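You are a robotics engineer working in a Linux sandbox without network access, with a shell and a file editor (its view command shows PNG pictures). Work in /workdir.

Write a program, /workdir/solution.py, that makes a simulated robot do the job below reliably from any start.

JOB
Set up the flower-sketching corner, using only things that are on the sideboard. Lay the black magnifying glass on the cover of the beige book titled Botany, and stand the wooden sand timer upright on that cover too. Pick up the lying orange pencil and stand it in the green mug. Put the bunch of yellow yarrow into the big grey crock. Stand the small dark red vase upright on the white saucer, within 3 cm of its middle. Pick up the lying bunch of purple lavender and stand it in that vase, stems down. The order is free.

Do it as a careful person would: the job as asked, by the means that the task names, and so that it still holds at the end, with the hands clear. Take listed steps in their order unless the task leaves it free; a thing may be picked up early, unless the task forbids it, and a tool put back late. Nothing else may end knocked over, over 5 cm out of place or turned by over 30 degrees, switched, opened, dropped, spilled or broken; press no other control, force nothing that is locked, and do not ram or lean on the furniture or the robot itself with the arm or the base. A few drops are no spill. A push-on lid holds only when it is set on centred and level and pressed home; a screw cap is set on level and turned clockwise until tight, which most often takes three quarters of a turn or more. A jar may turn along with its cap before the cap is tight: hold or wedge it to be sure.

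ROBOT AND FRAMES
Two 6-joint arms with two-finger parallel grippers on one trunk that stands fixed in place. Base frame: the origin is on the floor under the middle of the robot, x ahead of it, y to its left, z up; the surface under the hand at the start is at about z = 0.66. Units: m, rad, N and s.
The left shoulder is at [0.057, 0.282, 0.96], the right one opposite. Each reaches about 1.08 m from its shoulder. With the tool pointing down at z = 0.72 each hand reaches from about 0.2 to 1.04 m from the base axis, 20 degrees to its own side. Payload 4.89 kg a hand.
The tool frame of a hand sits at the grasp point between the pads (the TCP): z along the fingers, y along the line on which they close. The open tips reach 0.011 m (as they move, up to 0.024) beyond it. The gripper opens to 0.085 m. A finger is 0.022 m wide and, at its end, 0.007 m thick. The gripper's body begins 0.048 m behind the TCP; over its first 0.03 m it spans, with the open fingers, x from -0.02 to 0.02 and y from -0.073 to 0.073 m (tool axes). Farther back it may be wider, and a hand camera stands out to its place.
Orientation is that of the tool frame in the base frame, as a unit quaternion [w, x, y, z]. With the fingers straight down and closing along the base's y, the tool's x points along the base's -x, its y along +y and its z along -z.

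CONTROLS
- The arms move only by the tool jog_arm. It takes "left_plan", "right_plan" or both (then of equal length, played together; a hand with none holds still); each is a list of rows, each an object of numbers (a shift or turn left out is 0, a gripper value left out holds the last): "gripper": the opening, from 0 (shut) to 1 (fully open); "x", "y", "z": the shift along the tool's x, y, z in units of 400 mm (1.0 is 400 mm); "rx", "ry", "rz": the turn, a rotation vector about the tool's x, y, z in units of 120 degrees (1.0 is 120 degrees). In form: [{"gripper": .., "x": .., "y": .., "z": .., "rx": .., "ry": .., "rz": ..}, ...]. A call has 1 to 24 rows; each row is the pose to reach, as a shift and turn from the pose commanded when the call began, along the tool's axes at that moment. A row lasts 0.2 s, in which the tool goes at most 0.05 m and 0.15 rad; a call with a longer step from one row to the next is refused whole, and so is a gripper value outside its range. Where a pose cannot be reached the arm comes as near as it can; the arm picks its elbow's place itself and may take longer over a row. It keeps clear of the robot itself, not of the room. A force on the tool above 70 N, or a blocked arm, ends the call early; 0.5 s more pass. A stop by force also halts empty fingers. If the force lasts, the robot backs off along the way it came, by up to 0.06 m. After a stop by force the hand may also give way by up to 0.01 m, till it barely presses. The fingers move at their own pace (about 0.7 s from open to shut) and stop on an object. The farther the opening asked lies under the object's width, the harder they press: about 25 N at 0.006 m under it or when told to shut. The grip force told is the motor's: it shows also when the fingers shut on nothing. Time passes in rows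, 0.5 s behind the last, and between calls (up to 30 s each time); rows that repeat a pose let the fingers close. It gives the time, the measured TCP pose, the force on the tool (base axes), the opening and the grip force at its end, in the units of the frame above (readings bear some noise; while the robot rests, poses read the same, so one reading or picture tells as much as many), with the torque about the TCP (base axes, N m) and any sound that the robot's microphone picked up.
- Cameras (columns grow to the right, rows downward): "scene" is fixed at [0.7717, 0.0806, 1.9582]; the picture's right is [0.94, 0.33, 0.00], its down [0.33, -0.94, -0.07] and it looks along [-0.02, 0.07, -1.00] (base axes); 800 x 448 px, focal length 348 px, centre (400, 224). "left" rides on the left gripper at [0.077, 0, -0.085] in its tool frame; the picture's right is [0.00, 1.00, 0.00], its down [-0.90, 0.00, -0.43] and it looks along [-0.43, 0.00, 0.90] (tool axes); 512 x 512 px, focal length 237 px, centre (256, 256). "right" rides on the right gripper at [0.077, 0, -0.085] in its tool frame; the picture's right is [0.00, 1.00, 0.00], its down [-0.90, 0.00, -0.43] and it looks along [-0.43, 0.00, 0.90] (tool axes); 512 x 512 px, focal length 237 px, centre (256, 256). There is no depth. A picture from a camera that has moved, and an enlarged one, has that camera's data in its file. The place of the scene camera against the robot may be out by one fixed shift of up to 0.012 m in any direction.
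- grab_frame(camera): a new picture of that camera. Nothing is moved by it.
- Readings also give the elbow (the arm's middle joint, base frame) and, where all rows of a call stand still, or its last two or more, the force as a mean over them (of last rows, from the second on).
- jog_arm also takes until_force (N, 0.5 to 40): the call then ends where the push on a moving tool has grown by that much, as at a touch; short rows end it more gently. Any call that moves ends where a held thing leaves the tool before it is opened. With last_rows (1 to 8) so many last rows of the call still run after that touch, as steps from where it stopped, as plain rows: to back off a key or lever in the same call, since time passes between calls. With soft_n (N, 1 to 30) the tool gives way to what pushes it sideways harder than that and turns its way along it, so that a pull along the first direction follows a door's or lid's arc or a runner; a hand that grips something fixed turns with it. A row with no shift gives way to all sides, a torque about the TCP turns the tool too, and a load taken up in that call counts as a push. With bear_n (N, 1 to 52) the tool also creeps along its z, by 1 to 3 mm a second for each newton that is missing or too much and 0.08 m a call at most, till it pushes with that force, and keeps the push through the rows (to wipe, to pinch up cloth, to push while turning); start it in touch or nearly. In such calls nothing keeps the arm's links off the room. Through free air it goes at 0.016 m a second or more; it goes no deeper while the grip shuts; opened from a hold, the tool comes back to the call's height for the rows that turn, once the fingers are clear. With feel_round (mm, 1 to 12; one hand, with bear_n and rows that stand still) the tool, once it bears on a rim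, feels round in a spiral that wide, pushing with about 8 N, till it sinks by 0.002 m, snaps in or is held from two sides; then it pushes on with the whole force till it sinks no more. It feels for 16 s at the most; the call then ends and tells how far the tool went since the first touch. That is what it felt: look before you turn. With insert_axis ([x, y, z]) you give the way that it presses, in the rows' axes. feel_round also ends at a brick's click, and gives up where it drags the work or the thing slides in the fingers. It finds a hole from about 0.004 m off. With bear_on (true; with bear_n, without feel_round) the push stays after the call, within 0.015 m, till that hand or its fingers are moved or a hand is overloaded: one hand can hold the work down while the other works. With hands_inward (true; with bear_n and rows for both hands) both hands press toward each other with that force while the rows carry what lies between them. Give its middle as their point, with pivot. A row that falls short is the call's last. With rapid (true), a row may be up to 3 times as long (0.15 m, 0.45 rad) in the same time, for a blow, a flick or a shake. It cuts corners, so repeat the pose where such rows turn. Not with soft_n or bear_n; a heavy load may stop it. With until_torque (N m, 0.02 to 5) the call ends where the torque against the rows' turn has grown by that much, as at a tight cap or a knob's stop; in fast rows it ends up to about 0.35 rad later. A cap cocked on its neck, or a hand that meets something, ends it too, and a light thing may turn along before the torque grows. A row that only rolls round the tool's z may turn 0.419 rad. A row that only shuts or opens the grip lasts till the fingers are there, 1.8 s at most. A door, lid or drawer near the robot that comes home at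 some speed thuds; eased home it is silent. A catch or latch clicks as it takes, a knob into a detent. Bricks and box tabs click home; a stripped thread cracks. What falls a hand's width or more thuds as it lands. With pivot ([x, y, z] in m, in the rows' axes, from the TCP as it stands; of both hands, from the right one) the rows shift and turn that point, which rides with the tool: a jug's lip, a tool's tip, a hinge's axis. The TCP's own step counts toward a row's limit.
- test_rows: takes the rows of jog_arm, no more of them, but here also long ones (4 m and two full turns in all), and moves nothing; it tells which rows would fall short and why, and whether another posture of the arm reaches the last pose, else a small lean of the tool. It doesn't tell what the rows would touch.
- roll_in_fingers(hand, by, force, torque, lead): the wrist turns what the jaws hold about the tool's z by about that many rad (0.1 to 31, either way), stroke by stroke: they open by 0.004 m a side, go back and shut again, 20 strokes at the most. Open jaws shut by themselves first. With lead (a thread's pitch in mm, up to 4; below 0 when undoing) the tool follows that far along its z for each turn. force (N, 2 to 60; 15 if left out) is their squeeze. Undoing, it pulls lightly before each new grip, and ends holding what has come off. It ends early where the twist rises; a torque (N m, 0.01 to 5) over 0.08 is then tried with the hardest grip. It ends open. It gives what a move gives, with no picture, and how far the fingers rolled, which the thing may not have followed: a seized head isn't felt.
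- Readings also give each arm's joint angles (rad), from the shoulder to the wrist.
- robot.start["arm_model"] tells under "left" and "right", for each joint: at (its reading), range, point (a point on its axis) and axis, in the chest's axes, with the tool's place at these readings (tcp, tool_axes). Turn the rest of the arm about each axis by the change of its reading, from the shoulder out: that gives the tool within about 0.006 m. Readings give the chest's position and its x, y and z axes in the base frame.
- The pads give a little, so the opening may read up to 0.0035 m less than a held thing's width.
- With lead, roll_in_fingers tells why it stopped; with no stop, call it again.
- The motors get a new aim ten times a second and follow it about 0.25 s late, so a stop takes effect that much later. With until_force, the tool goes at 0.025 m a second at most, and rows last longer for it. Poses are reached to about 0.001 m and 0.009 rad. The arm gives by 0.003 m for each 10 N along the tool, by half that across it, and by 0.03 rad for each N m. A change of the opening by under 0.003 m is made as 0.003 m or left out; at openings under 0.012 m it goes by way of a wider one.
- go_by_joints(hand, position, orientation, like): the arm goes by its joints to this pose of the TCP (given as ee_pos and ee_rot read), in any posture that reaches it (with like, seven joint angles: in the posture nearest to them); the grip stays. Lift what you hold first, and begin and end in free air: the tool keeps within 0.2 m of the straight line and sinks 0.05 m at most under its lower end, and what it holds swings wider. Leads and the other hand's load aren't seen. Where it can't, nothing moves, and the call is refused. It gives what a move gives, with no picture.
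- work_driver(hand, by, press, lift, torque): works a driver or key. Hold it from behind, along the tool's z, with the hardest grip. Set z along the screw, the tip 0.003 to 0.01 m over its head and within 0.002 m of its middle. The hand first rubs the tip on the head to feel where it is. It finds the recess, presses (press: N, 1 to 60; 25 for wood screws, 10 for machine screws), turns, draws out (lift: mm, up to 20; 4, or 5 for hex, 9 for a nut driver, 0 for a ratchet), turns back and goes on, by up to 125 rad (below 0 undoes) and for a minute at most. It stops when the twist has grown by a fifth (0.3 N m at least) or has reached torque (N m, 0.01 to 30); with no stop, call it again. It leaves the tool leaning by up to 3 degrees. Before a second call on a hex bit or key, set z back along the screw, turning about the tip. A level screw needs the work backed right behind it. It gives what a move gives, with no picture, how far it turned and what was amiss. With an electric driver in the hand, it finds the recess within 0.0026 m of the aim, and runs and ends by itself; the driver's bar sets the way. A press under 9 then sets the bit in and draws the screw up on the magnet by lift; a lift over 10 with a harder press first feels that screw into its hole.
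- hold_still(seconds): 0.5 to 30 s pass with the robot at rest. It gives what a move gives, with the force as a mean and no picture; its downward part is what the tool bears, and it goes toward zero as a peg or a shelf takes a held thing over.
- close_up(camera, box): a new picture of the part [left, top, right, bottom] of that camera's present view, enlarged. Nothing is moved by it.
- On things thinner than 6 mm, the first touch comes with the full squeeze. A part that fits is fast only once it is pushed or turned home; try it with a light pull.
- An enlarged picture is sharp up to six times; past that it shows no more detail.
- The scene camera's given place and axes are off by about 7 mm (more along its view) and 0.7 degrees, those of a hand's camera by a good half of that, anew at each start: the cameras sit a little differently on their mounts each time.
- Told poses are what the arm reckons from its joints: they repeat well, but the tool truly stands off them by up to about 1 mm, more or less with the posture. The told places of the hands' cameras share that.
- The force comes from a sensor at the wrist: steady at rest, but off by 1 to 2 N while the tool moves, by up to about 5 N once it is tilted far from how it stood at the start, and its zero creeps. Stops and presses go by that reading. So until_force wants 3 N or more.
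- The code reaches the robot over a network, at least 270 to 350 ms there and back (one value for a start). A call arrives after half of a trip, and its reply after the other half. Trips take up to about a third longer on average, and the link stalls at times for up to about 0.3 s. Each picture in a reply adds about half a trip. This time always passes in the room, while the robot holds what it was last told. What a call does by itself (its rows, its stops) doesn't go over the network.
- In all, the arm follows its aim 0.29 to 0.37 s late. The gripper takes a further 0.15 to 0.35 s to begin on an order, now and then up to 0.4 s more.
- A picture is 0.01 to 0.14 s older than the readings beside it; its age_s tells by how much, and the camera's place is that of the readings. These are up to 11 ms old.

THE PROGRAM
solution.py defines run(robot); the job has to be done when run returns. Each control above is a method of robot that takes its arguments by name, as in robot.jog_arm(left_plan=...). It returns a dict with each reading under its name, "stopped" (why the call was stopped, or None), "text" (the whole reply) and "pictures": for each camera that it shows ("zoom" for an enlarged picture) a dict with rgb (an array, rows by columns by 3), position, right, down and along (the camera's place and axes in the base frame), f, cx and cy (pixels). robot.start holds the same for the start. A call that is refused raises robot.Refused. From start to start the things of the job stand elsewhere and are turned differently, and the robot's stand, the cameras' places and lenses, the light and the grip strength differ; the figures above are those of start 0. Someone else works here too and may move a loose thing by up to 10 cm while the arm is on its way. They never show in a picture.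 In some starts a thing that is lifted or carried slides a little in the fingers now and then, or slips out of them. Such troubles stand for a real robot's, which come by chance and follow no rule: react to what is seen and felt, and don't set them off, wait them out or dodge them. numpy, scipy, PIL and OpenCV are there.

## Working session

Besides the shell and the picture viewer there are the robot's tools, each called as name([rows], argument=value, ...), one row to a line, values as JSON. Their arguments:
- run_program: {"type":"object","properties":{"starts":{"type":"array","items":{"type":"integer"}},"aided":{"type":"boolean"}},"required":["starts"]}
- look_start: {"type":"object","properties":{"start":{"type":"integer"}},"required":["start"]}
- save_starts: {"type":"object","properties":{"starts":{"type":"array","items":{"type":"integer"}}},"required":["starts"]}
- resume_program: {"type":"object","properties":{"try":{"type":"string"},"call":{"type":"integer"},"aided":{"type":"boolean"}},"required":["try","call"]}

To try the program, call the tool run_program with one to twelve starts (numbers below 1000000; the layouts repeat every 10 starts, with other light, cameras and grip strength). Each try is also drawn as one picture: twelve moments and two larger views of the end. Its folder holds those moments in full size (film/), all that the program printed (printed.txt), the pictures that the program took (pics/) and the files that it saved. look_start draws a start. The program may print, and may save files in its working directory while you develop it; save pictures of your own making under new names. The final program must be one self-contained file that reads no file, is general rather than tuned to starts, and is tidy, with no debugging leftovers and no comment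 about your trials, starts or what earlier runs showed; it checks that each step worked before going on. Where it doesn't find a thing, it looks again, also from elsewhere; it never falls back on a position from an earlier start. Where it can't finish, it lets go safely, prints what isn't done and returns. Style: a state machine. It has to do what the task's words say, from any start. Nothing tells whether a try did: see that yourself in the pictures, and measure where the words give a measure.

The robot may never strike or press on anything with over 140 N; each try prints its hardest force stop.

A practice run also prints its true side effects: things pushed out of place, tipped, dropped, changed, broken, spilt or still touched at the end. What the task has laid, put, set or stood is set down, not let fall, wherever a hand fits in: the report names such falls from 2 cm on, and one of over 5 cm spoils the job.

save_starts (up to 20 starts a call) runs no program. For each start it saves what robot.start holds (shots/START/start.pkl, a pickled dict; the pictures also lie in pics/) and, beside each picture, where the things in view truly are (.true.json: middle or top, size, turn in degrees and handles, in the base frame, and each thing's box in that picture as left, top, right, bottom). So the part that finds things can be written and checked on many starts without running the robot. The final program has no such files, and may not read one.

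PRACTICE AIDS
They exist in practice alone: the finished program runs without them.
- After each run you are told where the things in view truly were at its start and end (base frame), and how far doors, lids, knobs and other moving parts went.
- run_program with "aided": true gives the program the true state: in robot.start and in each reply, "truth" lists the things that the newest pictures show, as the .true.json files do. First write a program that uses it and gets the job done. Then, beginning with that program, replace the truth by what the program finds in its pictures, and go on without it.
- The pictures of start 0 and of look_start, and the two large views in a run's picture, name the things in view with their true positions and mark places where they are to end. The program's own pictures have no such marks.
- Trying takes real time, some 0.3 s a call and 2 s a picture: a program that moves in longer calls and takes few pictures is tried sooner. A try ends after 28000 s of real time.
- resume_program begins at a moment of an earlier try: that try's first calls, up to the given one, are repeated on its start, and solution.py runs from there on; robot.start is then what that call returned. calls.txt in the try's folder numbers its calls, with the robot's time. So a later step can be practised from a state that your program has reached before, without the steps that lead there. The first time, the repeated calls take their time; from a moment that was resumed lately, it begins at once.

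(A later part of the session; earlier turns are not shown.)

```bash
cd /workdir && cat src/20_plan.py src/30_view.py src/35_things.py
```

```text
# ---------------------------------------------------------------- free space

@dataclass
class Board:
    """The sideboard's top: a point on its back edge, the way to the wall, and its extent."""
    origin: np.ndarray
    inward: np.ndarray
    depth: float
    ends: tuple
    z: float

    @property
    def along(self):
        return np.cross(UP, self.inward)

    def local(self, points):
        offset = np.asarray(points)[..., :2] - self.origin[:2]
        return offset @ self.along[:2], offset @ self.inward[:2]

    def point(self, u, v, height=0.0):
        return at_height(self.origin + u * self.along + v * self.inward, self.z + height)

    def covers(self, points, border=0.0):
        u, v = self.local(points)
        return (u > self.ends[0] + border) & (u < self.ends[1] - border) & (v > border - self.depth) & (v < -border)


WALL_GAP = 0.024            # between the sideboard's back edge and the wall


class Space:
    """Tells how much room one arm, with what it holds, has in given postures.

    Obstacles are upright tubes (x, y, inner radius, outer radius, top); solid ones have a negative inner radius.
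    """

    def __init__(self, board, tubes, arm, other_q, opening, load=None):
        self.board, self.arm = board, arm
        self.tubes = np.reshape(tubes, (-1, 5))
        fingers, hand = finger_balls(opening), hand_balls(opening)
        load = np.zeros((0, 4)) if load is None else load
        self.tool = np.vstack([hand, fingers, load])
        self.body = len(hand)
        chain, spread = arm_chain(other(arm), other_q), hand_balls(FULL_OPENING)
        centres, radii = link_balls(other(arm), chain)
        spread = np.vstack([spread[:7], (0, -0.045, -0.03, 0.05), (0, 0.045, -0.03, 0.05)])
        self.other = np.vstack([centres[0], spread[:, :3] @ chain["R"][0].T + chain["p"][0]])
        self.other_radii = np.concatenate([radii, spread[:, 3]])

    def _room(self, centres, radii):
        """Each ball's distance from the wall and the things on the sideboard."""
        room = WALL_GAP - self.board.local(centres)[1] - radii
        if len(self.tubes):
            x, y, inner, outer, top = self.tubes.T
            low = centres[..., 2] - radii < top.max() + 0.06
            near = centres[low]
            out = np.hypot(near[:, :1] - x, near[:, 1:2] - y)
            aside, above = np.maximum(out - outer, inner - out), near[:, 2:] - top
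            distance = np.hypot(np.maximum(aside, 0), np.maximum(above, 0)) + np.minimum(np.maximum(aside, above), 0)
            room[low] = np.minimum(room[low], distance.min(axis=1) - np.broadcast_to(radii, low.shape)[low])
        return room

    @staticmethod
    def _apart(a, a_radii, b, b_radii):
        square = (a ** 2).sum(-1)[..., None] + (b ** 2).sum(-1)[..., None, :] - 2 * a @ np.swapaxes(b, -1, -2)
        return (np.sqrt(np.maximum(square, 0)) - a_radii[:, None] - b_radii).min(axis=(-1, -2))

    def hand_room(self, p, R, touching=False):
        """Room of the hand alone. When touching, the pads and the load may meet the top."""
        centres, radii = np.einsum("nij,mj->nmi", R, self.tool[:, :3]) + p[:, None], self.tool[:, 3]
        height = centres[..., 2] - radii - self.board.z
        height = height[:, :self.body] + 0.006 if touching else height
        room = np.minimum(self._room(centres, radii), beam_distance(centres) - radii - 0.01)
        return np.minimum(room.min(axis=1), height.min(axis=1)), centres

    def room(self, q, touching=False):
        """The least distance from anything, for each row of joint angles."""
        q = np.atleast_2d(q)
        valid = ~np.isnan(q).any(axis=1)
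        result = np.full(len(q), -1.0)
        if not valid.any():
            return result
        chain = arm_chain(self.arm, q[valid])
        room, tool = self.hand_room(chain["p"], chain["R"], touching)
        links, radii = link_balls(self.arm, chain)
        moving, sizes = links[:, BASE_BALLS:], radii[BASE_BALLS:]
        outer = np.concatenate([links[:, MID_BALLS + 4:], tool], axis=1)
        outer_radii = np.concatenate([radii[MID_BALLS + 4:], self.tool[:, 3]])
        result[valid] = np.min([
            room, self._room(moving, sizes).min(axis=1) - 0.008,
            (moving[..., 2] - sizes).min(axis=1) - self.board.z - 0.01,
            (beam_distance(moving) - sizes).min(axis=1) - 0.01,
            self._apart(outer, outer_radii, links[:, :INNER_BALLS], radii[:INNER_BALLS]) - 0.005,
            self._apart(tool, self.tool[:, 3], links[:, INNER_BALLS:MID_BALLS], radii[INNER_BALLS:MID_BALLS]),
            self._apart(moving, sizes, self.other, self.other_radii) - 0.025,
            self._apart(tool, self.tool[:, 3], self.other, self.other_radii) - 0.025], axis=0)
        return result

    def track(self, poses, flip, touching=False):
        """Joint angles along the poses and the least room on the way; no room where a joint would jump."""
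        q = joints_for(self.arm, poses, flip)
        if np.isnan(q).any() or (len(q) > 1 and np.abs(np.diff(q, axis=0)).max() > 0.35):
            return q, -1.0
        return q, float(self.room(q, touching).min())

    def route(self, start, goal, rng, upright=None, margin=0.02):
        """Corners of a free way in joint space, or None. Upright is a tool direction that has to keep pointing up."""
        ends = np.array([start, goal])
        end_room = self.room(ends) - 0.002
        end_points = arm_chain(self.arm, ends)["p"]

        def free(a, b):
            q = joint_line(a, b, 0.025)
            chain = arm_chain(self.arm, q)
            away = np.linalg.norm(chain["p"][:, None] - end_points, axis=2)
            needed = np.minimum(margin, (end_room + 0.2 * np.maximum(away - 0.02, 0)).min(axis=1))
            if upright is not None and (chain["R"] @ upright)[:, 2].min() < 0.96:
                return False
            if a[4] * b[4] < 0 and not flip_allowed(chain["p"]):
                return False
            if not self._over_board(chain["p"]).all():
                return False
            return all((self.room(q[k::4]) >= needed[k::4]).all() for k in range(min(4, len(q))))

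        if free(start, goal):
            return [start, goal]
        trees = [[(start, None)], [(goal, None)]]
        for attempt in range(260):
            via = self._sample(ends, attempt, rng, upright)
            if via is None or self.room(via)[0] < margin:
                continue
            joined = [self._connect(tree, via, free) for tree in trees]
            if all(joined):
                return shortened(branch(trees[0])[::-1] + branch(trees[1])[1:], free)
        return None

    def _over_board(self, points):
        """Keeps the hand away from the parts of the room that were not looked at."""
        u, v = self.board.local(points)
        near = (u > self.board.ends[0] - 0.05) & (u < self.board.ends[1] - 0.1) & (v > -self.board.depth - 0.15)
        return (near | (points[:, 2] > 1.05) | (np.hypot(points[:, 0], points[:, 1]) < 0.62)) & (points[:, 0] > 0.1)

    def _sample(self, ends, attempt, rng, upright):
        """A posture to try as a corner: first straight above the ends, then ever farther afield."""
        if attempt < 6:
            q = ends[attempt % 2]
            pose = tool_poses(self.arm, q)[0]
            pose = pose.shifted((0.07 * UP - 0.03 * self.board.inward) * (1 + attempt // 2))
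        elif upright is not None or attempt % 3 == 0:
            q = ends[rng.integers(2)]
            a, b = arm_chain(self.arm, ends)["p"]
            place = a + rng.random() * (b - a) + rng.normal(0, 0.07, 3) + rng.uniform(0, 0.2) * UP
            pose = Pose(place, turn(UP * rng.normal(0, 0.8)) @ tool_poses(self.arm, q)[0].R)
        else:
            q = ends[0] + rng.random(6) * (ends[1] - ends[0]) + rng.normal(0, 0.2 + attempt / 500, 6)
            q = np.clip(q - [0, rng.uniform(0, 0.4), 0, 0, 0, 0], JOINT_LOW, JOINT_HIGH)
            same_posture = ends[0, 4] * ends[1, 4] > 0
            return None if abs(q[4]) < 0.4 or (same_posture and q[4] * ends[0, 4] < 0) else q
        q = joints_for(self.arm, [pose], np.sign(q[4]))[0]
        return None if np.isnan(q).any() else q

    @staticmethod
    def _connect(tree, via, free):
        for node in sorted(tree, key=lambda node: np.abs(node[0] - via).sum())[:3]:
            if free(node[0], via):
                tree.append((via, node))
                return True
        return False


def flip_allowed(points):
    """A change of the wrist's posture has to keep the tool near the straight line and not let it sink."""
    straight = np.linspace(points[0], points[-1], len(points))
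    return (np.linalg.norm(points - straight, axis=1).max() < 0.18
            and points[:, 2].min() > min(points[0, 2], points[-1, 2]) - 0.04)


def branch(tree):
    corners, node = [], tree[-1]
    while node:
        corners.append(node[0])
        node = node[1]
    return corners


def shortened(corners, free):
    kept, index = [corners[0]], 0
    while index < len(corners) - 1:
        index = next(k for k in range(len(corners) - 1, index, -1) if k == index + 1 or free(corners[index], corners[k]))
        kept.append(corners[index])
    return kept


# ---------------------------------------------------------------- pictures

CAMERA_MOUNT = Pose(np.array([0.077, 0.0, -0.085]), axes([-0.4305, 0.0, 0.9026], np.array([0.0, 1.0, 0.0])))


@dataclass
class View:
    """A picture, the pose of its camera (x right, y down, z ahead) and the pixels that the robot leaves free."""
    camera: str
    rgb: np.ndarray
    pose: Pose
    f: float
    centre: np.ndarray
    free: np.ndarray = None

    @classmethod
    def of(cls, camera, picture):
        R = axes(picture["along"], np.asarray(picture["right"], float))
        return cls(camera, np.asarray(picture["rgb"], np.uint8), Pose(np.asarray(picture["position"], float), R),
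                   float(picture["f"]), np.array([picture["cx"], picture["cy"]]) - 0.5)

    @property
    def size(self):
        return np.array(self.rgb.shape[1::-1])

    def pixels(self, points):
        local = (np.asarray(points) - self.pose.p) @ self.pose.R
        return self.centre + self.f * local[..., :2] / np.maximum(local[..., 2:], 1e-4)

    def rays(self, pixels):
        flat = (np.asarray(pixels, float) - self.centre) / self.f
        return np.concatenate([flat, np.ones_like(flat[..., :1])], axis=-1) @ self.pose.R.T

    def on_plane(self, pixels, z):
        rays = self.rays(pixels)
        return self.pose.p + rays * (z - self.pose.p[2]) / np.minimum(rays[..., 2:], -1e-6)

    def grain(self, point):
        """The size of a pixel at that point."""
        return float((point - self.pose.p) @ self.pose.R[:, 2]) / self.f

    def corrected(self, error):
        return replace(self, pose=self.pose @ Pose(error[:3], turn(error[3:])))

    def hide(self, centres, radii):
        """Marks what these balls cover as not free."""
        rays = unit(self.rays(np.dstack(np.meshgrid(*(np.arange(1.5, n, 4) for n in self.size)))))
        offset = centres - self.pose.p
        distance = np.linalg.norm(offset, axis=1)
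        outside = distance > radii * 1.1
        limit = np.sqrt(distance[outside] ** 2 - radii[outside] ** 2)
        free = ~(rays @ offset[outside].T > limit).any(axis=2)
        free = cv2.resize(free.astype(np.uint8), tuple(map(int, self.size)), interpolation=cv2.INTER_NEAREST) > 0
        self.free = free if self.free is None else self.free & free

    def sample(self, points, image=None):
        """The picture's values at an array (rows, columns, 3) of points, and where they can be trusted."""
        where = np.clip(self.pixels(points), -10, 5000).astype(np.float32)
        image = self.rgb.astype(np.float32) if image is None else image
        values = cv2.remap(image, where, None, cv2.INTER_LINEAR, borderMode=cv2.BORDER_REPLICATE)
        return values, cv2.remap(self.free.astype(np.uint8), where, None, cv2.INTER_NEAREST) > 0

    def flat(self, grid, z):
        """The picture as seen from straight above, true to scale at height z."""
        image = self.rgb.astype(np.float32)
        coarser = grid.step / max(self.grain(at_height(grid.middle, z)), 1e-4)
        if coarser > 1.4:
            image = cv2.GaussianBlur(image, (0, 0), 0.4 * min(coarser, 6))
        return self.sample(grid.points(z), image)


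@dataclass
class Grid:
    """A level raster; its columns run along the direction `across`."""
    middle: np.ndarray
    half: tuple
    step: float
    across: np.ndarray = field(default_factory=lambda: heading(0.0))

    @property
    def shape(self):
        return tuple(2 * int(h / self.step) + 1 for h in self.half[::-1])

    def place(self, column, row, z):
        column, row = (np.asarray(k, float)[..., None] - n // 2 for k, n in zip((column, row), self.shape[::-1]))
        return at_height(self.middle, z) + self.step * (column * self.across + row * np.cross(UP, self.across))

    def points(self, z):
        return self.place(*np.meshgrid(np.arange(self.shape[1]), np.arange(self.shape[0])), z)


def blur(image, sigma):
    return cv2.GaussianBlur(image.astype(np.float32), (0, 0), sigma)


def channels(rgb):
    return rgb[..., 0], rgb[..., 1], rgb[..., 2]


def ramp(values, low, high):
    """Rises from 0 at low to 1 at high."""
    return np.clip((values - low) / (high - low), 0, 1).astype(np.float32)


def saturation(rgb):
    return (rgb.max(axis=-1) - rgb.min(axis=-1)) / (rgb.max(axis=-1) + 4)


def yellowness(rgb):
    """0 for red, 1 for yellow, more for green; shade and white glare leave it unchanged."""
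    r, g, b = channels(rgb)
    return np.clip((g - b) / np.maximum(r - b, 12), -1, 2)


def is_wood(rgb):
    r, g, _ = channels(rgb)
    return (saturation(rgb) > 0.52) & (r > 1.3 * g) & (r > 45) & (yellowness(rgb) > 0.1)


# ---------------------------------------------------------------- the sideboard and the cameras' mounts

SURFACE_HEIGHT = 0.66


def find_board(views, z):
    """Fits a rectangle to the wooden top; its far long side is the one at the wall."""
    grid = Grid(np.array([0.45, 0.1, z]), (0.9, 1.3), 0.004)
    flats = [view.flat(grid, z) for view in views]
    wood = np.sum([is_wood(rgb) & seen for rgb, seen in flats], axis=0)
    rest = np.sum([~is_wood(rgb) & seen for rgb, seen in flats], axis=0)
    labels, count = ndimage.label(ndimage.binary_opening((wood > 0) & (wood >= 0.5 * rest), iterations=3))
    if count == 0:
        raise Setback("the sideboard is not in view")
    top = labels == 1 + np.argmax(np.bincount(labels.ravel())[1:])
    points = grid.points(z)
    bare = ndimage.binary_dilation((wood == 0) & (rest > 0), iterations=3)
    edge = points[top & ~ndimage.binary_erosion(top) & bare]
    angles = np.radians(np.arange(-89, 90, 0.25))
    counts = [np.bincount(np.maximum((edge @ heading(a) - 0.35) / 0.008, 0).astype(int), minlength=2)[1:] for a in angles]
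    best = int(np.argmax([np.convolve(c, [1, 2, 1]).max() for c in counts]))
    inward = heading(angles[best])
    far = np.percentile(points[top] @ inward, 99) + 0.005
    for width in (0.025, 0.012, 0.007):
        line = edge[np.abs(edge @ inward - far) < width]
        if len(line) < 40:
            raise Setback("the sideboard's back edge is not in view")
        normal = np.linalg.svd(line - line.mean(axis=0), full_matrices=False)[2][1]
        inward = unit(at_height(normal * np.sign(normal @ inward), 0))
        far = float(np.median(line @ inward))
    u, v = points[top] @ np.cross(UP, inward), points[top] @ inward - far
    rows = np.bincount((np.maximum(-v, 0) / 0.008).astype(int))
    depth = 0.008 * (1 + np.flatnonzero(rows > 0.45 * np.median(rows[:40]))[-1])
    ends = np.percentile(u, [0.1, 99.9]) + [-0.005, 0.005]
    return Board(at_height(inward * (far + 0.002), z), inward, depth, tuple(ends), z)


def board_grid(board, step, border=0.0):
    half = ((board.ends[1] - board.ends[0]) / 2 + border, board.depth / 2 + border)
    return Grid(board.point(np.mean(board.ends), -board.depth / 2), half, step, -board.along)


def wood_grain(view, grid, z):
    """The fine pattern of the top, and where there is nothing but that."""
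    rgb, seen = view.flat(grid, z)
    tone = np.log(rgb[..., 1] + 20)
    sharp = np.linalg.norm(grid.points(z) - view.pose.p, axis=2) < 0.85
    plain = is_wood(blur(rgb, 1)) & (np.abs(blur(tone, 1) - blur(tone, 8)) < 0.25)
    return blur(tone, 1) - blur(tone, 5), ndimage.binary_erosion(seen & sharp & plain, iterations=4)


def grain_matches(first, second, grid, z, reach):
    """Pairs of points at which two views show the same patch of grain, with the weight matrix of each pair."""
    (a, a_good), (b, b_good), half = first, second, 18
    usable = cv2.erode((a_good & b_good).astype(np.uint8), np.ones((2 * half + 1,) * 2), borderValue=0)
    found = []
    for row in range(half + reach, a.shape[0] - half - reach, 14):
        for column in range(half + reach, a.shape[1] - half - reach, 24):
            if not usable[row, column]:
                continue
            patch = a[row - half:row + half + 1, column - half:column + half + 1]
            area = b[row - half - reach:row + half + reach + 1, column - half - reach:column + half + reach + 1]
            score = cv2.matchTemplate(area, patch, cv2.TM_CCOEFF_NORMED)
            j, i = np.unravel_index(np.argmax(score[1:-1, 1:-1]), (2 * reach - 1,) * 2)
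            peak = score[j:j + 3, i:i + 3]
            slope = np.array([peak[1, 2] - peak[1, 0], peak[2, 1] - peak[0, 1]]) / 2
            twist = (peak[0, 0] + peak[2, 2] - peak[0, 2] - peak[2, 0]) / 4
            bend = -np.array([[peak[1] @ [1, -2, 1], twist], [twist, peak[:, 1] @ [1, -2, 1]]])
            strength, direction = (part[..., -1] for part in np.linalg.eigh(bend))
            shift = direction * (slope @ direction) / max(strength, 1e-6)
            if peak[1, 1] > 0.7 and np.linalg.norm(shift) < 0.8:
                to = np.array([column + i + 1 - reach, row + j + 1 - reach]) + shift
                normal = grid.place(*direction, 0) - grid.place(0, 0, 0)
                found.append((grid.place(column, row, z), grid.place(*to, z), unit(normal)))
    return np.reshape(found, (-1, 3, 3))


def calibrate(views, board):
    """Finds how each camera truly sits, and the top's height, such that the wood's grain agrees in all views."""
    cameras = sorted({view.camera for view in views})
    spread = np.concatenate([[0.015] * 3 + [0.015] * 3 if c == "scene" else [0.004] * 3 + [0.007] * 3 for c in cameras] + [[0.002]])
    state, grid = np.zeros(len(spread)), board_grid(board, 0.0015)

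    def placed(x):
        return [view.corrected(x[6 * cameras.index(view.camera):][:6]) for view in views]

    def misfit(x):
        now, z = placed(x), board.z + x[-1]
        parts = [np.sum((now[i].on_plane(a, z) - now[j].on_plane(b, z)) * normal, axis=1) / 0.0007
                 for i, j, a, b, normal in pairs]
        return np.concatenate([part / (1 + part ** 2) ** 0.375 for part in parts] + [x / spread])

    for reach in (14, 6, 3):
        now, z, pairs = placed(state), board.z + state[-1], []
        grains = [wood_grain(view, grid, z) for view in now]
        for i in range(len(views)):
            for j in range(i):
                found = grain_matches(grains[i], grains[j], grid, z, reach)
                if len(found):
                    pairs.append((i, j, now[i].pixels(found[:, 0]), now[j].pixels(found[:, 1]), found[:, 2]))
        state = least_squares(misfit, state, x_scale=spread, max_nfev=25).x
    return {camera: state[6 * k:6 * k + 6] for k, camera in enumerate(cameras)}, board.z + state[-1]


# ---------------------------------------------------------------- the things
# A standing thing's frame lies under its middle. A lying thing's frame lies on the top under its lower end (the
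# magnifier's under its lens), with x along it. The book's frame lies in the middle of its cover, with y along it.

X_AXIS, Y_AXIS = heading(0.0), heading(np.pi / 2)
BOOK_SIZE, BOOK_TOP = np.array([0.171, 0.22]), 0.04
CROCK_HEIGHT, CROCK_RIM, CROCK_MOUTH, CROCK_FLOOR = 0.238, 0.091, 0.077, 0.013
MUG_HEIGHT, MUG_RIM, MUG_FLOOR = 0.095, 0.039, 0.007
VASE_HEIGHT, VASE_LIP, VASE_BELLY, VASE_FLOOR = 0.111, 0.0178, 0.034, 0.005
TIMER_HEIGHT, TIMER_RADIUS = 0.081, 0.017
SAUCER_HEIGHT, SAUCER_RADIUS, SAUCER_FLOOR = 0.018, 0.06, 0.007
LENS_RADIUS, LENS_TO_END = 0.023, 0.081
LENGTH = {"pencil": 0.178, "lavender": 0.207, "yarrow": 0.21}
AXIS_HEIGHT = {"pencil": 0.0035, "lavender": 0.008, "yarrow": 0.012}

BODY = {name: np.array(balls, float) for name, balls in {
    "magnifier": [(*(0.018 * heading(a)[:2]), 0.004, 0.007) for a in np.arange(0, 6.2, 0.7)]
                 + [(x, 0, 0.004, 0.005) for x in np.arange(0.03, 0.08, 0.012)],
    "timer": [(0, 0, z, 0.02) for z in (0.018, 0.04, 0.063)],
    "vase": [(0, 0, 0.035, 0.035), (0, 0, 0.06, 0.026), (0, 0, 0.094, 0.02)],
    "pencil": [(x, 0, 0.0035, 0.0045) for x in np.linspace(0.004, 0.174, 12)],
    "lavender": [(x, 0, 0.008, 0.007) for x in (0.006, 0.02, 0.034, 0.048)]
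                + [(x, 0, 0.012, 0.013) for x in (0.07, 0.09, 0.11, 0.13)]
                + [(x, y, 0.013, 0.014) for x in (0.155, 0.175, 0.195) for y in (-0.012, 0.012)],
    "yarrow": [(x, 0, 0.01, 0.008) for x in (0.007, 0.022, 0.037, 0.052)]
              + [(x, y * x, 0.016, 0.012) for x in (0.08, 0.11, 0.14, 0.165) for y in (-0.14, 0.14)]
              + [(0.193, y, 0.019, 0.018) for y in np.linspace(-0.041, 0.041, 5)],
}.items()}

HOLDER = {"magnifier": "book", "timer": "book", "yarrow": "crock", "vase": "saucer", "lavender": "vase", "pencil": "mug"}
WORDS = {"magnifier": "the magnifying glass lies on the book", "timer": "the sand timer stands on the book",
         "yarrow": "the yarrow is in the crock", "vase": "the vase stands on the saucer",
         "lavender": "the lavender stands in the vase", "pencil": "the pencil stands in the mug"}


def tubes_of(name, pose):
    """Upright tubes (x, y, inner radius, outer radius, top) that cover a thing."""
    x, y, z = pose.p
    if name in BODY:
        return [(*c[:2], -1, r, c[2] + r) for c, r in zip(pose.apply(BODY[name][:, :3]), BODY[name][:, 3])]
    if name == "book":
        spots = pose.apply([(a, b, 0) for a in (-0.05, 0.05) for b in (-0.075, 0, 0.075)])
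        return [(*spot[:2], -1, 0.06, z) for spot in spots]
    return {"crock": [(x, y, CROCK_MOUTH, 0.098, z + CROCK_HEIGHT)],
            "saucer": [(x, y, -1, SAUCER_RADIUS, z + SAUCER_HEIGHT)],
            "mug": [(x, y, MUG_RIM - 0.006, MUG_RIM + 0.002, z + MUG_HEIGHT)]
                   + [(*pose.apply([out, 0, 0])[:2], -1, 0.016, z + 0.085) for out in (0.052, 0.064)]}[name]


@dataclass
class Scene:
    """What is known of the sideboard: where the things are, and tubes that cover whatever else lies on it."""
    board: Board
    things: dict = field(default_factory=dict)
    clutter: list = field(default_factory=list)

    def tubes(self, without=()):
        return self.clutter + [tube for name, pose in self.things.items() if name not in without
                               for tube in tubes_of(name, pose)]
```

```bash
cd /workdir && cat src/50_rig.py src/60_grasp.py
```

```text
# ---------------------------------------------------------------- the robot

class Rig:
    """The robot's controls in terms of poses in the base frame."""

    def __init__(self, robot):
        self.robot, self.reading = robot, robot.start
        self.aim = {arm: self.pose(arm) for arm in ARMS}
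        self.camera_error = {}

    def pose(self, arm):
        rotation = Rotation.from_quat(np.roll(self.reading[arm + "_ee_rot"], -1))
        return Pose(np.array(self.reading[arm + "_ee_pos"], float), rotation.as_matrix())

    def joints(self, arm):
        return np.delete(np.array(self.reading[arm + "_joint angles"], float), 2)

    def opening(self, arm):
        return float(self.reading[arm + "_opening"])

    def squeeze(self, arm):
        return float(self.reading[arm + "_grasp_force"])

    def force(self, arm):
        return np.array(self.reading[arm + "_ft_force"], float)

    def _jog(self, arm, rows, **options):
        self.reading = self.robot.jog_arm(**{arm + "_plan": rows}, **options)
        if self.reading["stopped"]:
            self.aim[arm] = self.pose(arm)
        return self.reading["stopped"]

    def follow(self, arm, poses, **options):
        """Goes through the poses, one row each. Returns why it stopped early, or None."""
        for first in range(0, len(poses), 24):
            steps = [self.aim[arm].inverse() @ pose for pose in poses[first:first + 24]]
            rows = [np.append(s.p / 0.4, Rotation.from_matrix(s.R).as_rotvec() / np.radians(120)) for s in steps]
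            stopped = self._jog(arm, [dict(zip(("x", "y", "z", "rx", "ry", "rz"), row.tolist())) for row in rows], **options)
            if stopped:
                return stopped
            self.aim[arm] = poses[first + len(steps) - 1]
            if np.linalg.norm(self.aim[arm].p - self.pose(arm).p) > 0.02:
                self.aim[arm] = self.pose(arm)
                return "the arm fell short"
        return None

    def move(self, arm, pose, pace=0.025, **options):
        return self.follow(arm, self.aim[arm].line_to(pose, pace, 3 * pace), **options)

    def travel(self, arm, corners, pace):
        """Follows a route in joint space; pace is the longest step of a row."""
        for a, b in zip(corners, corners[1:]):
            if a[4] * b[4] < 0:
                stopped = self._change_posture(arm, b)
            else:
                stopped = self.follow(arm, paced(self.aim[arm], tool_poses(arm, joint_line(a, b, 0.004)), pace))
            if stopped or np.abs(self.joints(arm) - b).max() > 0.15:
                return stopped or "the arm took another posture"
        return None

    def _change_posture(self, arm, q):
        pose = tool_poses(arm, q)[0]
        try:
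            self.reading = self.robot.go_by_joints(
                hand=arm, position=pose.p.tolist(), like=np.insert(q, 2, 0.0).tolist(),
                orientation=np.roll(Rotation.from_matrix(pose.R).as_quat(), 1).tolist())
        except self.robot.Refused as refusal:
            return str(refusal)
        self.aim[arm] = self.pose(arm) if self.reading["stopped"] else pose
        return self.reading["stopped"]

    def set_opening(self, arm, width):
        return self._jog(arm, [{"gripper": float(np.clip(width / FULL_OPENING, 0, 1))}])

    def rest(self, seconds=0.5):
        self.reading = self.robot.hold_still(seconds=seconds)

    def balls(self, arm):
        """Centres and radii of balls that cover this arm as it stands, its camera last."""
        centres, radii = link_balls(arm, arm_chain(arm, self.joints(arm)))
        hand = np.vstack([finger_balls(self.opening(arm)) + [0, 0, 0, 0.004], hand_balls(self.opening(arm))])
        return np.vstack([centres[0], self.pose(arm).apply(hand[:, :3])]), np.concatenate([radii, hand[:, 3]])

    def view_of(self, camera, picture):
        view = View.of(camera, picture).corrected(self.camera_error.get(camera, np.zeros(6)))
        for arm in ARMS:
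            centres, radii = self.balls(arm)
            if arm == camera:
                ahead = (centres - view.pose.p) @ view.pose.R[:, 2] > 0.015
                view.hide(centres[ahead], radii[ahead])
            else:
                view.hide(centres, radii + 0.012)
        beam = [(x, y, 0.77) for x in np.arange(-0.11, 0.13, 0.047) for y in np.arange(-0.53, 0.54, 0.053)]
        view.hide(np.array(beam), np.full(len(beam), 0.045))
        return view

    def look(self, camera):
        return self.view_of(camera, self.robot.grab_frame(camera=camera)["pictures"][camera])

    def look_closely(self, view, points):
        """An enlarged picture of the part of a present view that holds the points."""
        pixels = view.pixels(points)
        low, high = pixels.min(axis=0), pixels.max(axis=0)
        half = np.clip(((high - low) / view.size).max(), 1 / 6, 1) * view.size / 2
        middle = np.clip((low + high) / 2, half, view.size - half)
        box = np.round(np.concatenate([middle - half, middle + half])).astype(int).tolist()
        return self.view_of(view.camera, self.robot.close_up(camera=view.camera, box=box)["pictures"]["zoom"])


def paced(start, poses, pace):
    """Picks rows from closely spaced poses, so that the tool speeds up and slows down gently."""
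    steps = [a.inverse() @ b for a, b in zip([start] + poses, poses)]
    way = np.cumsum([max(np.linalg.norm(s.p), Rotation.from_matrix(s.R).magnitude() / 3) for s in steps]) / pace
    count = int(way[-1]) + 2
    speeds = np.minimum(1, 0.5 * np.minimum(np.arange(1, count + 1), np.arange(count, 0, -1)))
    rows = np.searchsorted(way, np.cumsum(speeds) / speeds.sum() * way[-1] - 1e-9)
    return [poses[k] for k in np.minimum(rows, len(poses) - 1)]


# ---------------------------------------------------------------- grasps and set-downs

@dataclass(frozen=True)
class Grip:
    """How the fingers take a thing: their opening beforehand, its width between the pads, and the tips' height."""
    opening: float
    width: float
    tip_height: float = None
    gentle: bool = False


GRIP = {"magnifier": Grip(0.035, 0.007, 0.0008), "timer": Grip(0.06, 0.0335), "vase": Grip(0.062, 0.0355),
        "pencil": Grip(0.03, 0.007, 0.0008), "lavender": Grip(0.048, 0.024, 0.002, gentle=True),
        "stems": Grip(0.036, 0.0097, 0.0012, gentle=True), "heads": Grip(0.08, 0.035)}
HOVER, LIFT, RETREAT = 0.11, 0.07, 0.07
HEADS = np.array([0.192, 0.0, 0.018])
STEM_AT = [0.045]
PENCIL_REVERSED = Pose(LENGTH["pencil"] * X_AXIS, turn(np.pi * UP))
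YAWS = np.radians(np.arange(0, 360, 15))


def tip_depth(R, opening):
    """How far the lowest edge of the finger tips lies below the TCP."""
    return -R[2, 2] * finger_reach(opening) + 0.011 * abs(R[2, 0])


def lying_grasp(hold, at, lean, camera_side):
    """The tool leans toward the thing's upper end; the pads' edge on that side crosses the thing at `at`."""
    grip = GRIP[hold]
    R = axes(-np.cos(lean) * UP - np.sin(lean) * X_AXIS, camera_side * X_AXIS)
    height = grip.tip_height + tip_depth(R, grip.width)
    rise = height - (0.01 if hold == "lavender" else 0.004)
    return Pose(np.array([at - 0.011 / np.cos(lean) + rise * np.tan(lean), 0, height]), R)


def grasps(hold):
    """Tool poses in the thing's frame, each with a cost."""
    if hold in ("timer", "vase"):
        height = {"timer": TIMER_HEIGHT - 0.006, "vase": VASE_HEIGHT - 0.004}[hold]
        return [(1.5 * abs(lean), Pose(height * UP, turn(yaw * UP) @ turn(lean * Y_AXIS) @ axes(-UP, X_AXIS)))
                for lean in np.radians([0, 20, -20, 40, -40]) for yaw in YAWS]
    if hold == "heads":
        return [(abs(lean), Pose(HEADS, turn(lean * UP) @ axes(-X_AXIS, side * Y_AXIS)))
                for lean in np.radians([0, 15, -15, 30, -30]) for side in (1, -1)]
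    at, leans, best, weight = {"magnifier": (0.05, [0, 10, -10, 20, -20], 0, 4), "pencil": (0.14, [0, 10, 20, 30, 40], 20, 1),
                               "lavender": (0.127, [0, 10, 20, 30], 20, 2), "stems": (STEM_AT[0], [0, 10, 20], 0, 4)}[hold]
    found = [(weight * np.radians(abs(lean - best)) + (hold == "lavender" and side > 0), lying_grasp(hold, at, np.radians(lean), side))
             for lean in leans for side in (1, -1)]
    return found + [(cost, PENCIL_REVERSED @ pose) for cost, pose in found if hold == "pencil"]


def stood(name, foot, yaw, lean):
    """The pose of a lying thing that is stood with its lower end at foot, leaning away from the hand."""
    R = turn(yaw * UP) @ turn((lean - np.pi / 2) * Y_AXIS)
    return Pose(foot - AXIS_HEIGHT[name] * R[:, 2], R)


def set_downs(name, hold, arm, scene, grasp):
    """Tool poses at which the thing is in its place, or is offered to the other hand, each with a cost."""
    holder = scene.things[HOLDER[name]]
    if hold == "stems":
        poses = [(1 + SIDE[arm] * np.sin(yaw), stood(name, np.array([x, y, scene.board.z + 0.12]), yaw, 0.0))
                 for x in (0.42, 0.5) for y in (0.0, -0.08, 0.08) for yaw in YAWS]
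    elif HOLDER[name] == "book":
        middle = np.array([(LENS_TO_END - LENS_RADIUS) / 2 if name == "magnifier" else 0, 0, 0])
        spots = [(20 * abs(x), holder.apply([x, y, 0])) for x in (0, -0.02, 0.02) for y in (-0.047, 0.047)]
        poses = [(cost, Pose(spot, turn(yaw * UP)) @ Pose(-middle, np.eye(3))) for cost, spot in spots for yaw in YAWS]
    elif name == "vase":
        poses = [(0.0, Pose(holder.p + SAUCER_FLOOR * UP, turn(yaw * UP))) for yaw in YAWS]
    elif name == "pencil":
        grasp = grasp if grasp.p[0] > LENGTH[name] / 2 else PENCIL_REVERSED @ grasp
        poses = [(2 * abs(lean - 0.2), stood(name, holder.p + MUG_FLOOR * UP, yaw, lean))
                 for lean in (0.2, 0.0) for yaw in YAWS]
    elif name == "lavender":
        poses = [(100 * height, stood(name, holder.p + (VASE_FLOOR + height) * UP, yaw, 0.0))
                 for height in (0.004, 0.008, 0.012, 0.016) for yaw in YAWS]
    else:
        poses = [(abs(lean), stood(name, holder.p + CROCK_FLOOR * UP - 0.19 * np.sin(lean) * heading(yaw), yaw, lean))
                 for yaw in YAWS for lean in (0.0, 0.15, -0.15)]
    return [(cost, pose @ grasp) for cost, pose in poses]


def load_of(name, grasp):
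    """Balls in the tool frame that cover the held thing."""
    return np.column_stack([grasp.inverse().apply(BODY[name][:, :3]), BODY[name][:, 3]])


def entries(name, hold, arm, scene, pose, grasp):
    """Tool poses clear of the holder from which a straight move leads to the set-down, the best first."""
    if hold == "stems":
        return [pose]
    rim = {"yarrow": CROCK_HEIGHT, "lavender": VASE_HEIGHT, "pencil": MUG_HEIGHT}.get(name, 0.02)
    foot = (pose @ grasp.inverse()).p
    rise = scene.things[HOLDER[name]].p[2] + rim + 0.03 - foot[2]
    toward_arm = np.cross(UP, unit(at_height(shoulder(arm) - foot, 0)))
    leans = [turn(angle * toward_arm) for angle in ((0.0, 0.2, 0.4) if name == "yarrow" else (0.0,))]
    return [Pose(foot + rise * UP + lean @ (pose.p - foot), lean @ pose.R) for lean in leans]


def strain(q, room):
    """A cost for postures that are tight, stretched or near a joint's limit."""
    limits = np.minimum(q - JOINT_LOW, JOINT_HIGH - q).min(axis=-1)
    return (2 * ramp(room, 0.03, 0.0) + ramp(limits, 0.35, 0.0) + ramp(np.abs(q[..., 4]), 0.6, 0.2)
            + ramp(q[..., 2], 0.9, 0.25))


@dataclass
class SetDown:
    cost: float
    pose: Pose
    above: Pose
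    q_above: np.ndarray
    retreat: Pose


@dataclass
class Transfer:
    """A way to take one thing to its place; the grasp is given in the thing's frame."""
    name: str
    hold: str
    arm: str
    cost: float
    grasp: Pose
    q_hover: np.ndarray
    q_lifted: np.ndarray
    set_down: SetDown


class Planner:
    """Chooses among grasps and set-downs, with the idle arm taken to stand in the given postures."""

    def __init__(self, scene, idle):
        self.scene, self.idle = scene, idle

    def space(self, arm, opening, without=(), load=None):
        return Space(self.scene.board, self.scene.tubes(without), arm, self.idle[other(arm)], opening, load)

    def transfers(self, name, hold, present, count=3):
        """The best few transfers, cheapest first; present gives each arm's posture."""
        thing, grip, options = self.scene.things[name], GRIP[hold], grasps(hold)
        poses = [thing @ grasp for _, grasp in options]
        ranked = []
        for arm in present:
            for flip in (1, -1):
                q = joints_for(arm, poses, flip)
                room = self.space(arm, grip.opening, [name]).room(q, touching=True)
                cost = strain(q, room) + 0.12 * np.abs(q - present[arm]).sum(axis=1) + (flip * present[arm][4] < 0)
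                ranked += [(options[k][0] + cost[k], arm, flip, k) for k in np.flatnonzero(room > 0.002)]
        found, tried = [], {}
        for cost, arm, flip, k in sorted(ranked):
            tried[arm, flip] = tried.get((arm, flip), 0) + 1
            if len(found) >= count and cost > sorted(t.cost for t in found)[count - 1] or tried[arm, flip] > 12:
                continue
            transfer = self._complete(name, hold, arm, flip, cost, options[k][1])
            found += [transfer] if transfer else []
        return sorted(found, key=lambda transfer: transfer.cost)[:count]

    def _complete(self, name, hold, arm, flip, cost, grasp):
        pose, grip = self.scene.things[name] @ grasp, GRIP[hold]
        q_in, room_in = self.space(arm, grip.opening, [name]).track(pose.line_to(pose.backed(HOVER), 0.02), flip, True)
        q_up, room_up = self.space(arm, grip.width, [name]).track(pose.line_to(pose.shifted(LIFT * UP), 0.02), flip, True)
        if min(room_in, room_up) < 0.002:
            return None
        set_downs_found = self.set_downs(name, hold, arm, grasp, q_up[-1], 1)
        if not set_downs_found:
            return None
        return Transfer(name, hold, arm, cost + set_downs_found[0].cost, grasp, q_in[-1], q_up[-1], set_downs_found[0])

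    def set_downs(self, name, hold, arm, grasp, start, count):
        """The best few set-downs for a held thing, in the wrist posture of start."""
        flip, grip, options = np.sign(start[4]), GRIP[hold], set_downs(name, hold, arm, self.scene, grasp)
        load = load_of(name, grasp)
        opened = self.space(arm, min(grip.width + 0.016, FULL_OPENING), [name] + ["book"] * (HOLDER[name] == "book"))
        loaded = self.space(arm, grip.width, [name] + [HOLDER[name]] * (name != "yarrow"), load)
        q = joints_for(arm, [pose for _, pose in options], flip)
        rough = np.array([cost for cost, _ in options]) + 0.2 * np.abs(q - start).sum(axis=1)
        usable = np.flatnonzero(~np.isnan(rough))
        if not len(usable):
            return []
        chain = arm_chain(arm, q[usable])
        room = np.minimum(opened.hand_room(chain["p"], chain["R"], True)[0], loaded.hand_room(chain["p"], chain["R"], True)[0])
        cost = (rough[usable] + strain(q[usable], room))[room > 0.002]
        found = []
        for cost, k in sorted(zip(cost, usable[room > 0.002]))[:25]:
            pose = options[k][1]
            retreat = pose.backed(RETREAT)
            if opened.track(pose.line_to(retreat, 0.02), flip, True)[1] < 0.002:
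                continue
            for above in entries(name, hold, arm, self.scene, pose, grasp):
                q_up, room_up = loaded.track(pose.line_to(above, 0.02), flip, True)
                if room_up > 0.002 and q_up[-1, 2] > 0.45 and (hold != "stems" or self.takeovers(name, arm, q_up[-1], grasp)):
                    found.append(SetDown(cost, pose, above, q_up[-1], retreat))
                    break
            if len(found) == count:
                break
        return found

    def takeovers(self, name, giver, q, grasp):
        """Transfers by which the other hand takes the yarrow from the giver in that posture."""
        things = {**self.scene.things, name: tool_poses(giver, q)[0] @ grasp.inverse()}
        planner = Planner(replace(self.scene, things=things), {**self.idle, giver: q})
        return planner.transfers(name, "heads", {other(giver): self.idle[other(giver)]}, 1)


def parking_posture(space, arm):
    """A folded posture, turned outward as far as there is room."""
    q = np.array([[swing, -0.55, 2.15, 1.6, np.pi / 2, roll] for swing in (-0.9, -1.2, -0.6, -1.5, -0.3) for roll in (0.0, -1.0, 1.0)])
    return q[np.argmax(np.minimum(space.room(q), 0.07))]


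SIGHT = unit([-0.15, 0.0, 1.0])         # the tool direction in which the fingers leave the camera a wide view


def viewpoints(target, distance, tilts):
    """Tool poses from which the hand's camera sees the target from that far, with the tool tilted by these angles."""
    leans = [turn(tilt * heading(a)) for tilt in tilts for a in (YAWS[::2] if tilt else [0.0])]
    turns = [lean @ axes(-UP, heading(yaw)) for lean in leans for yaw in YAWS[::2]]
    return [Pose(target - R @ (distance * SIGHT + CAMERA_MOUNT.p), R) for R in turns]
```

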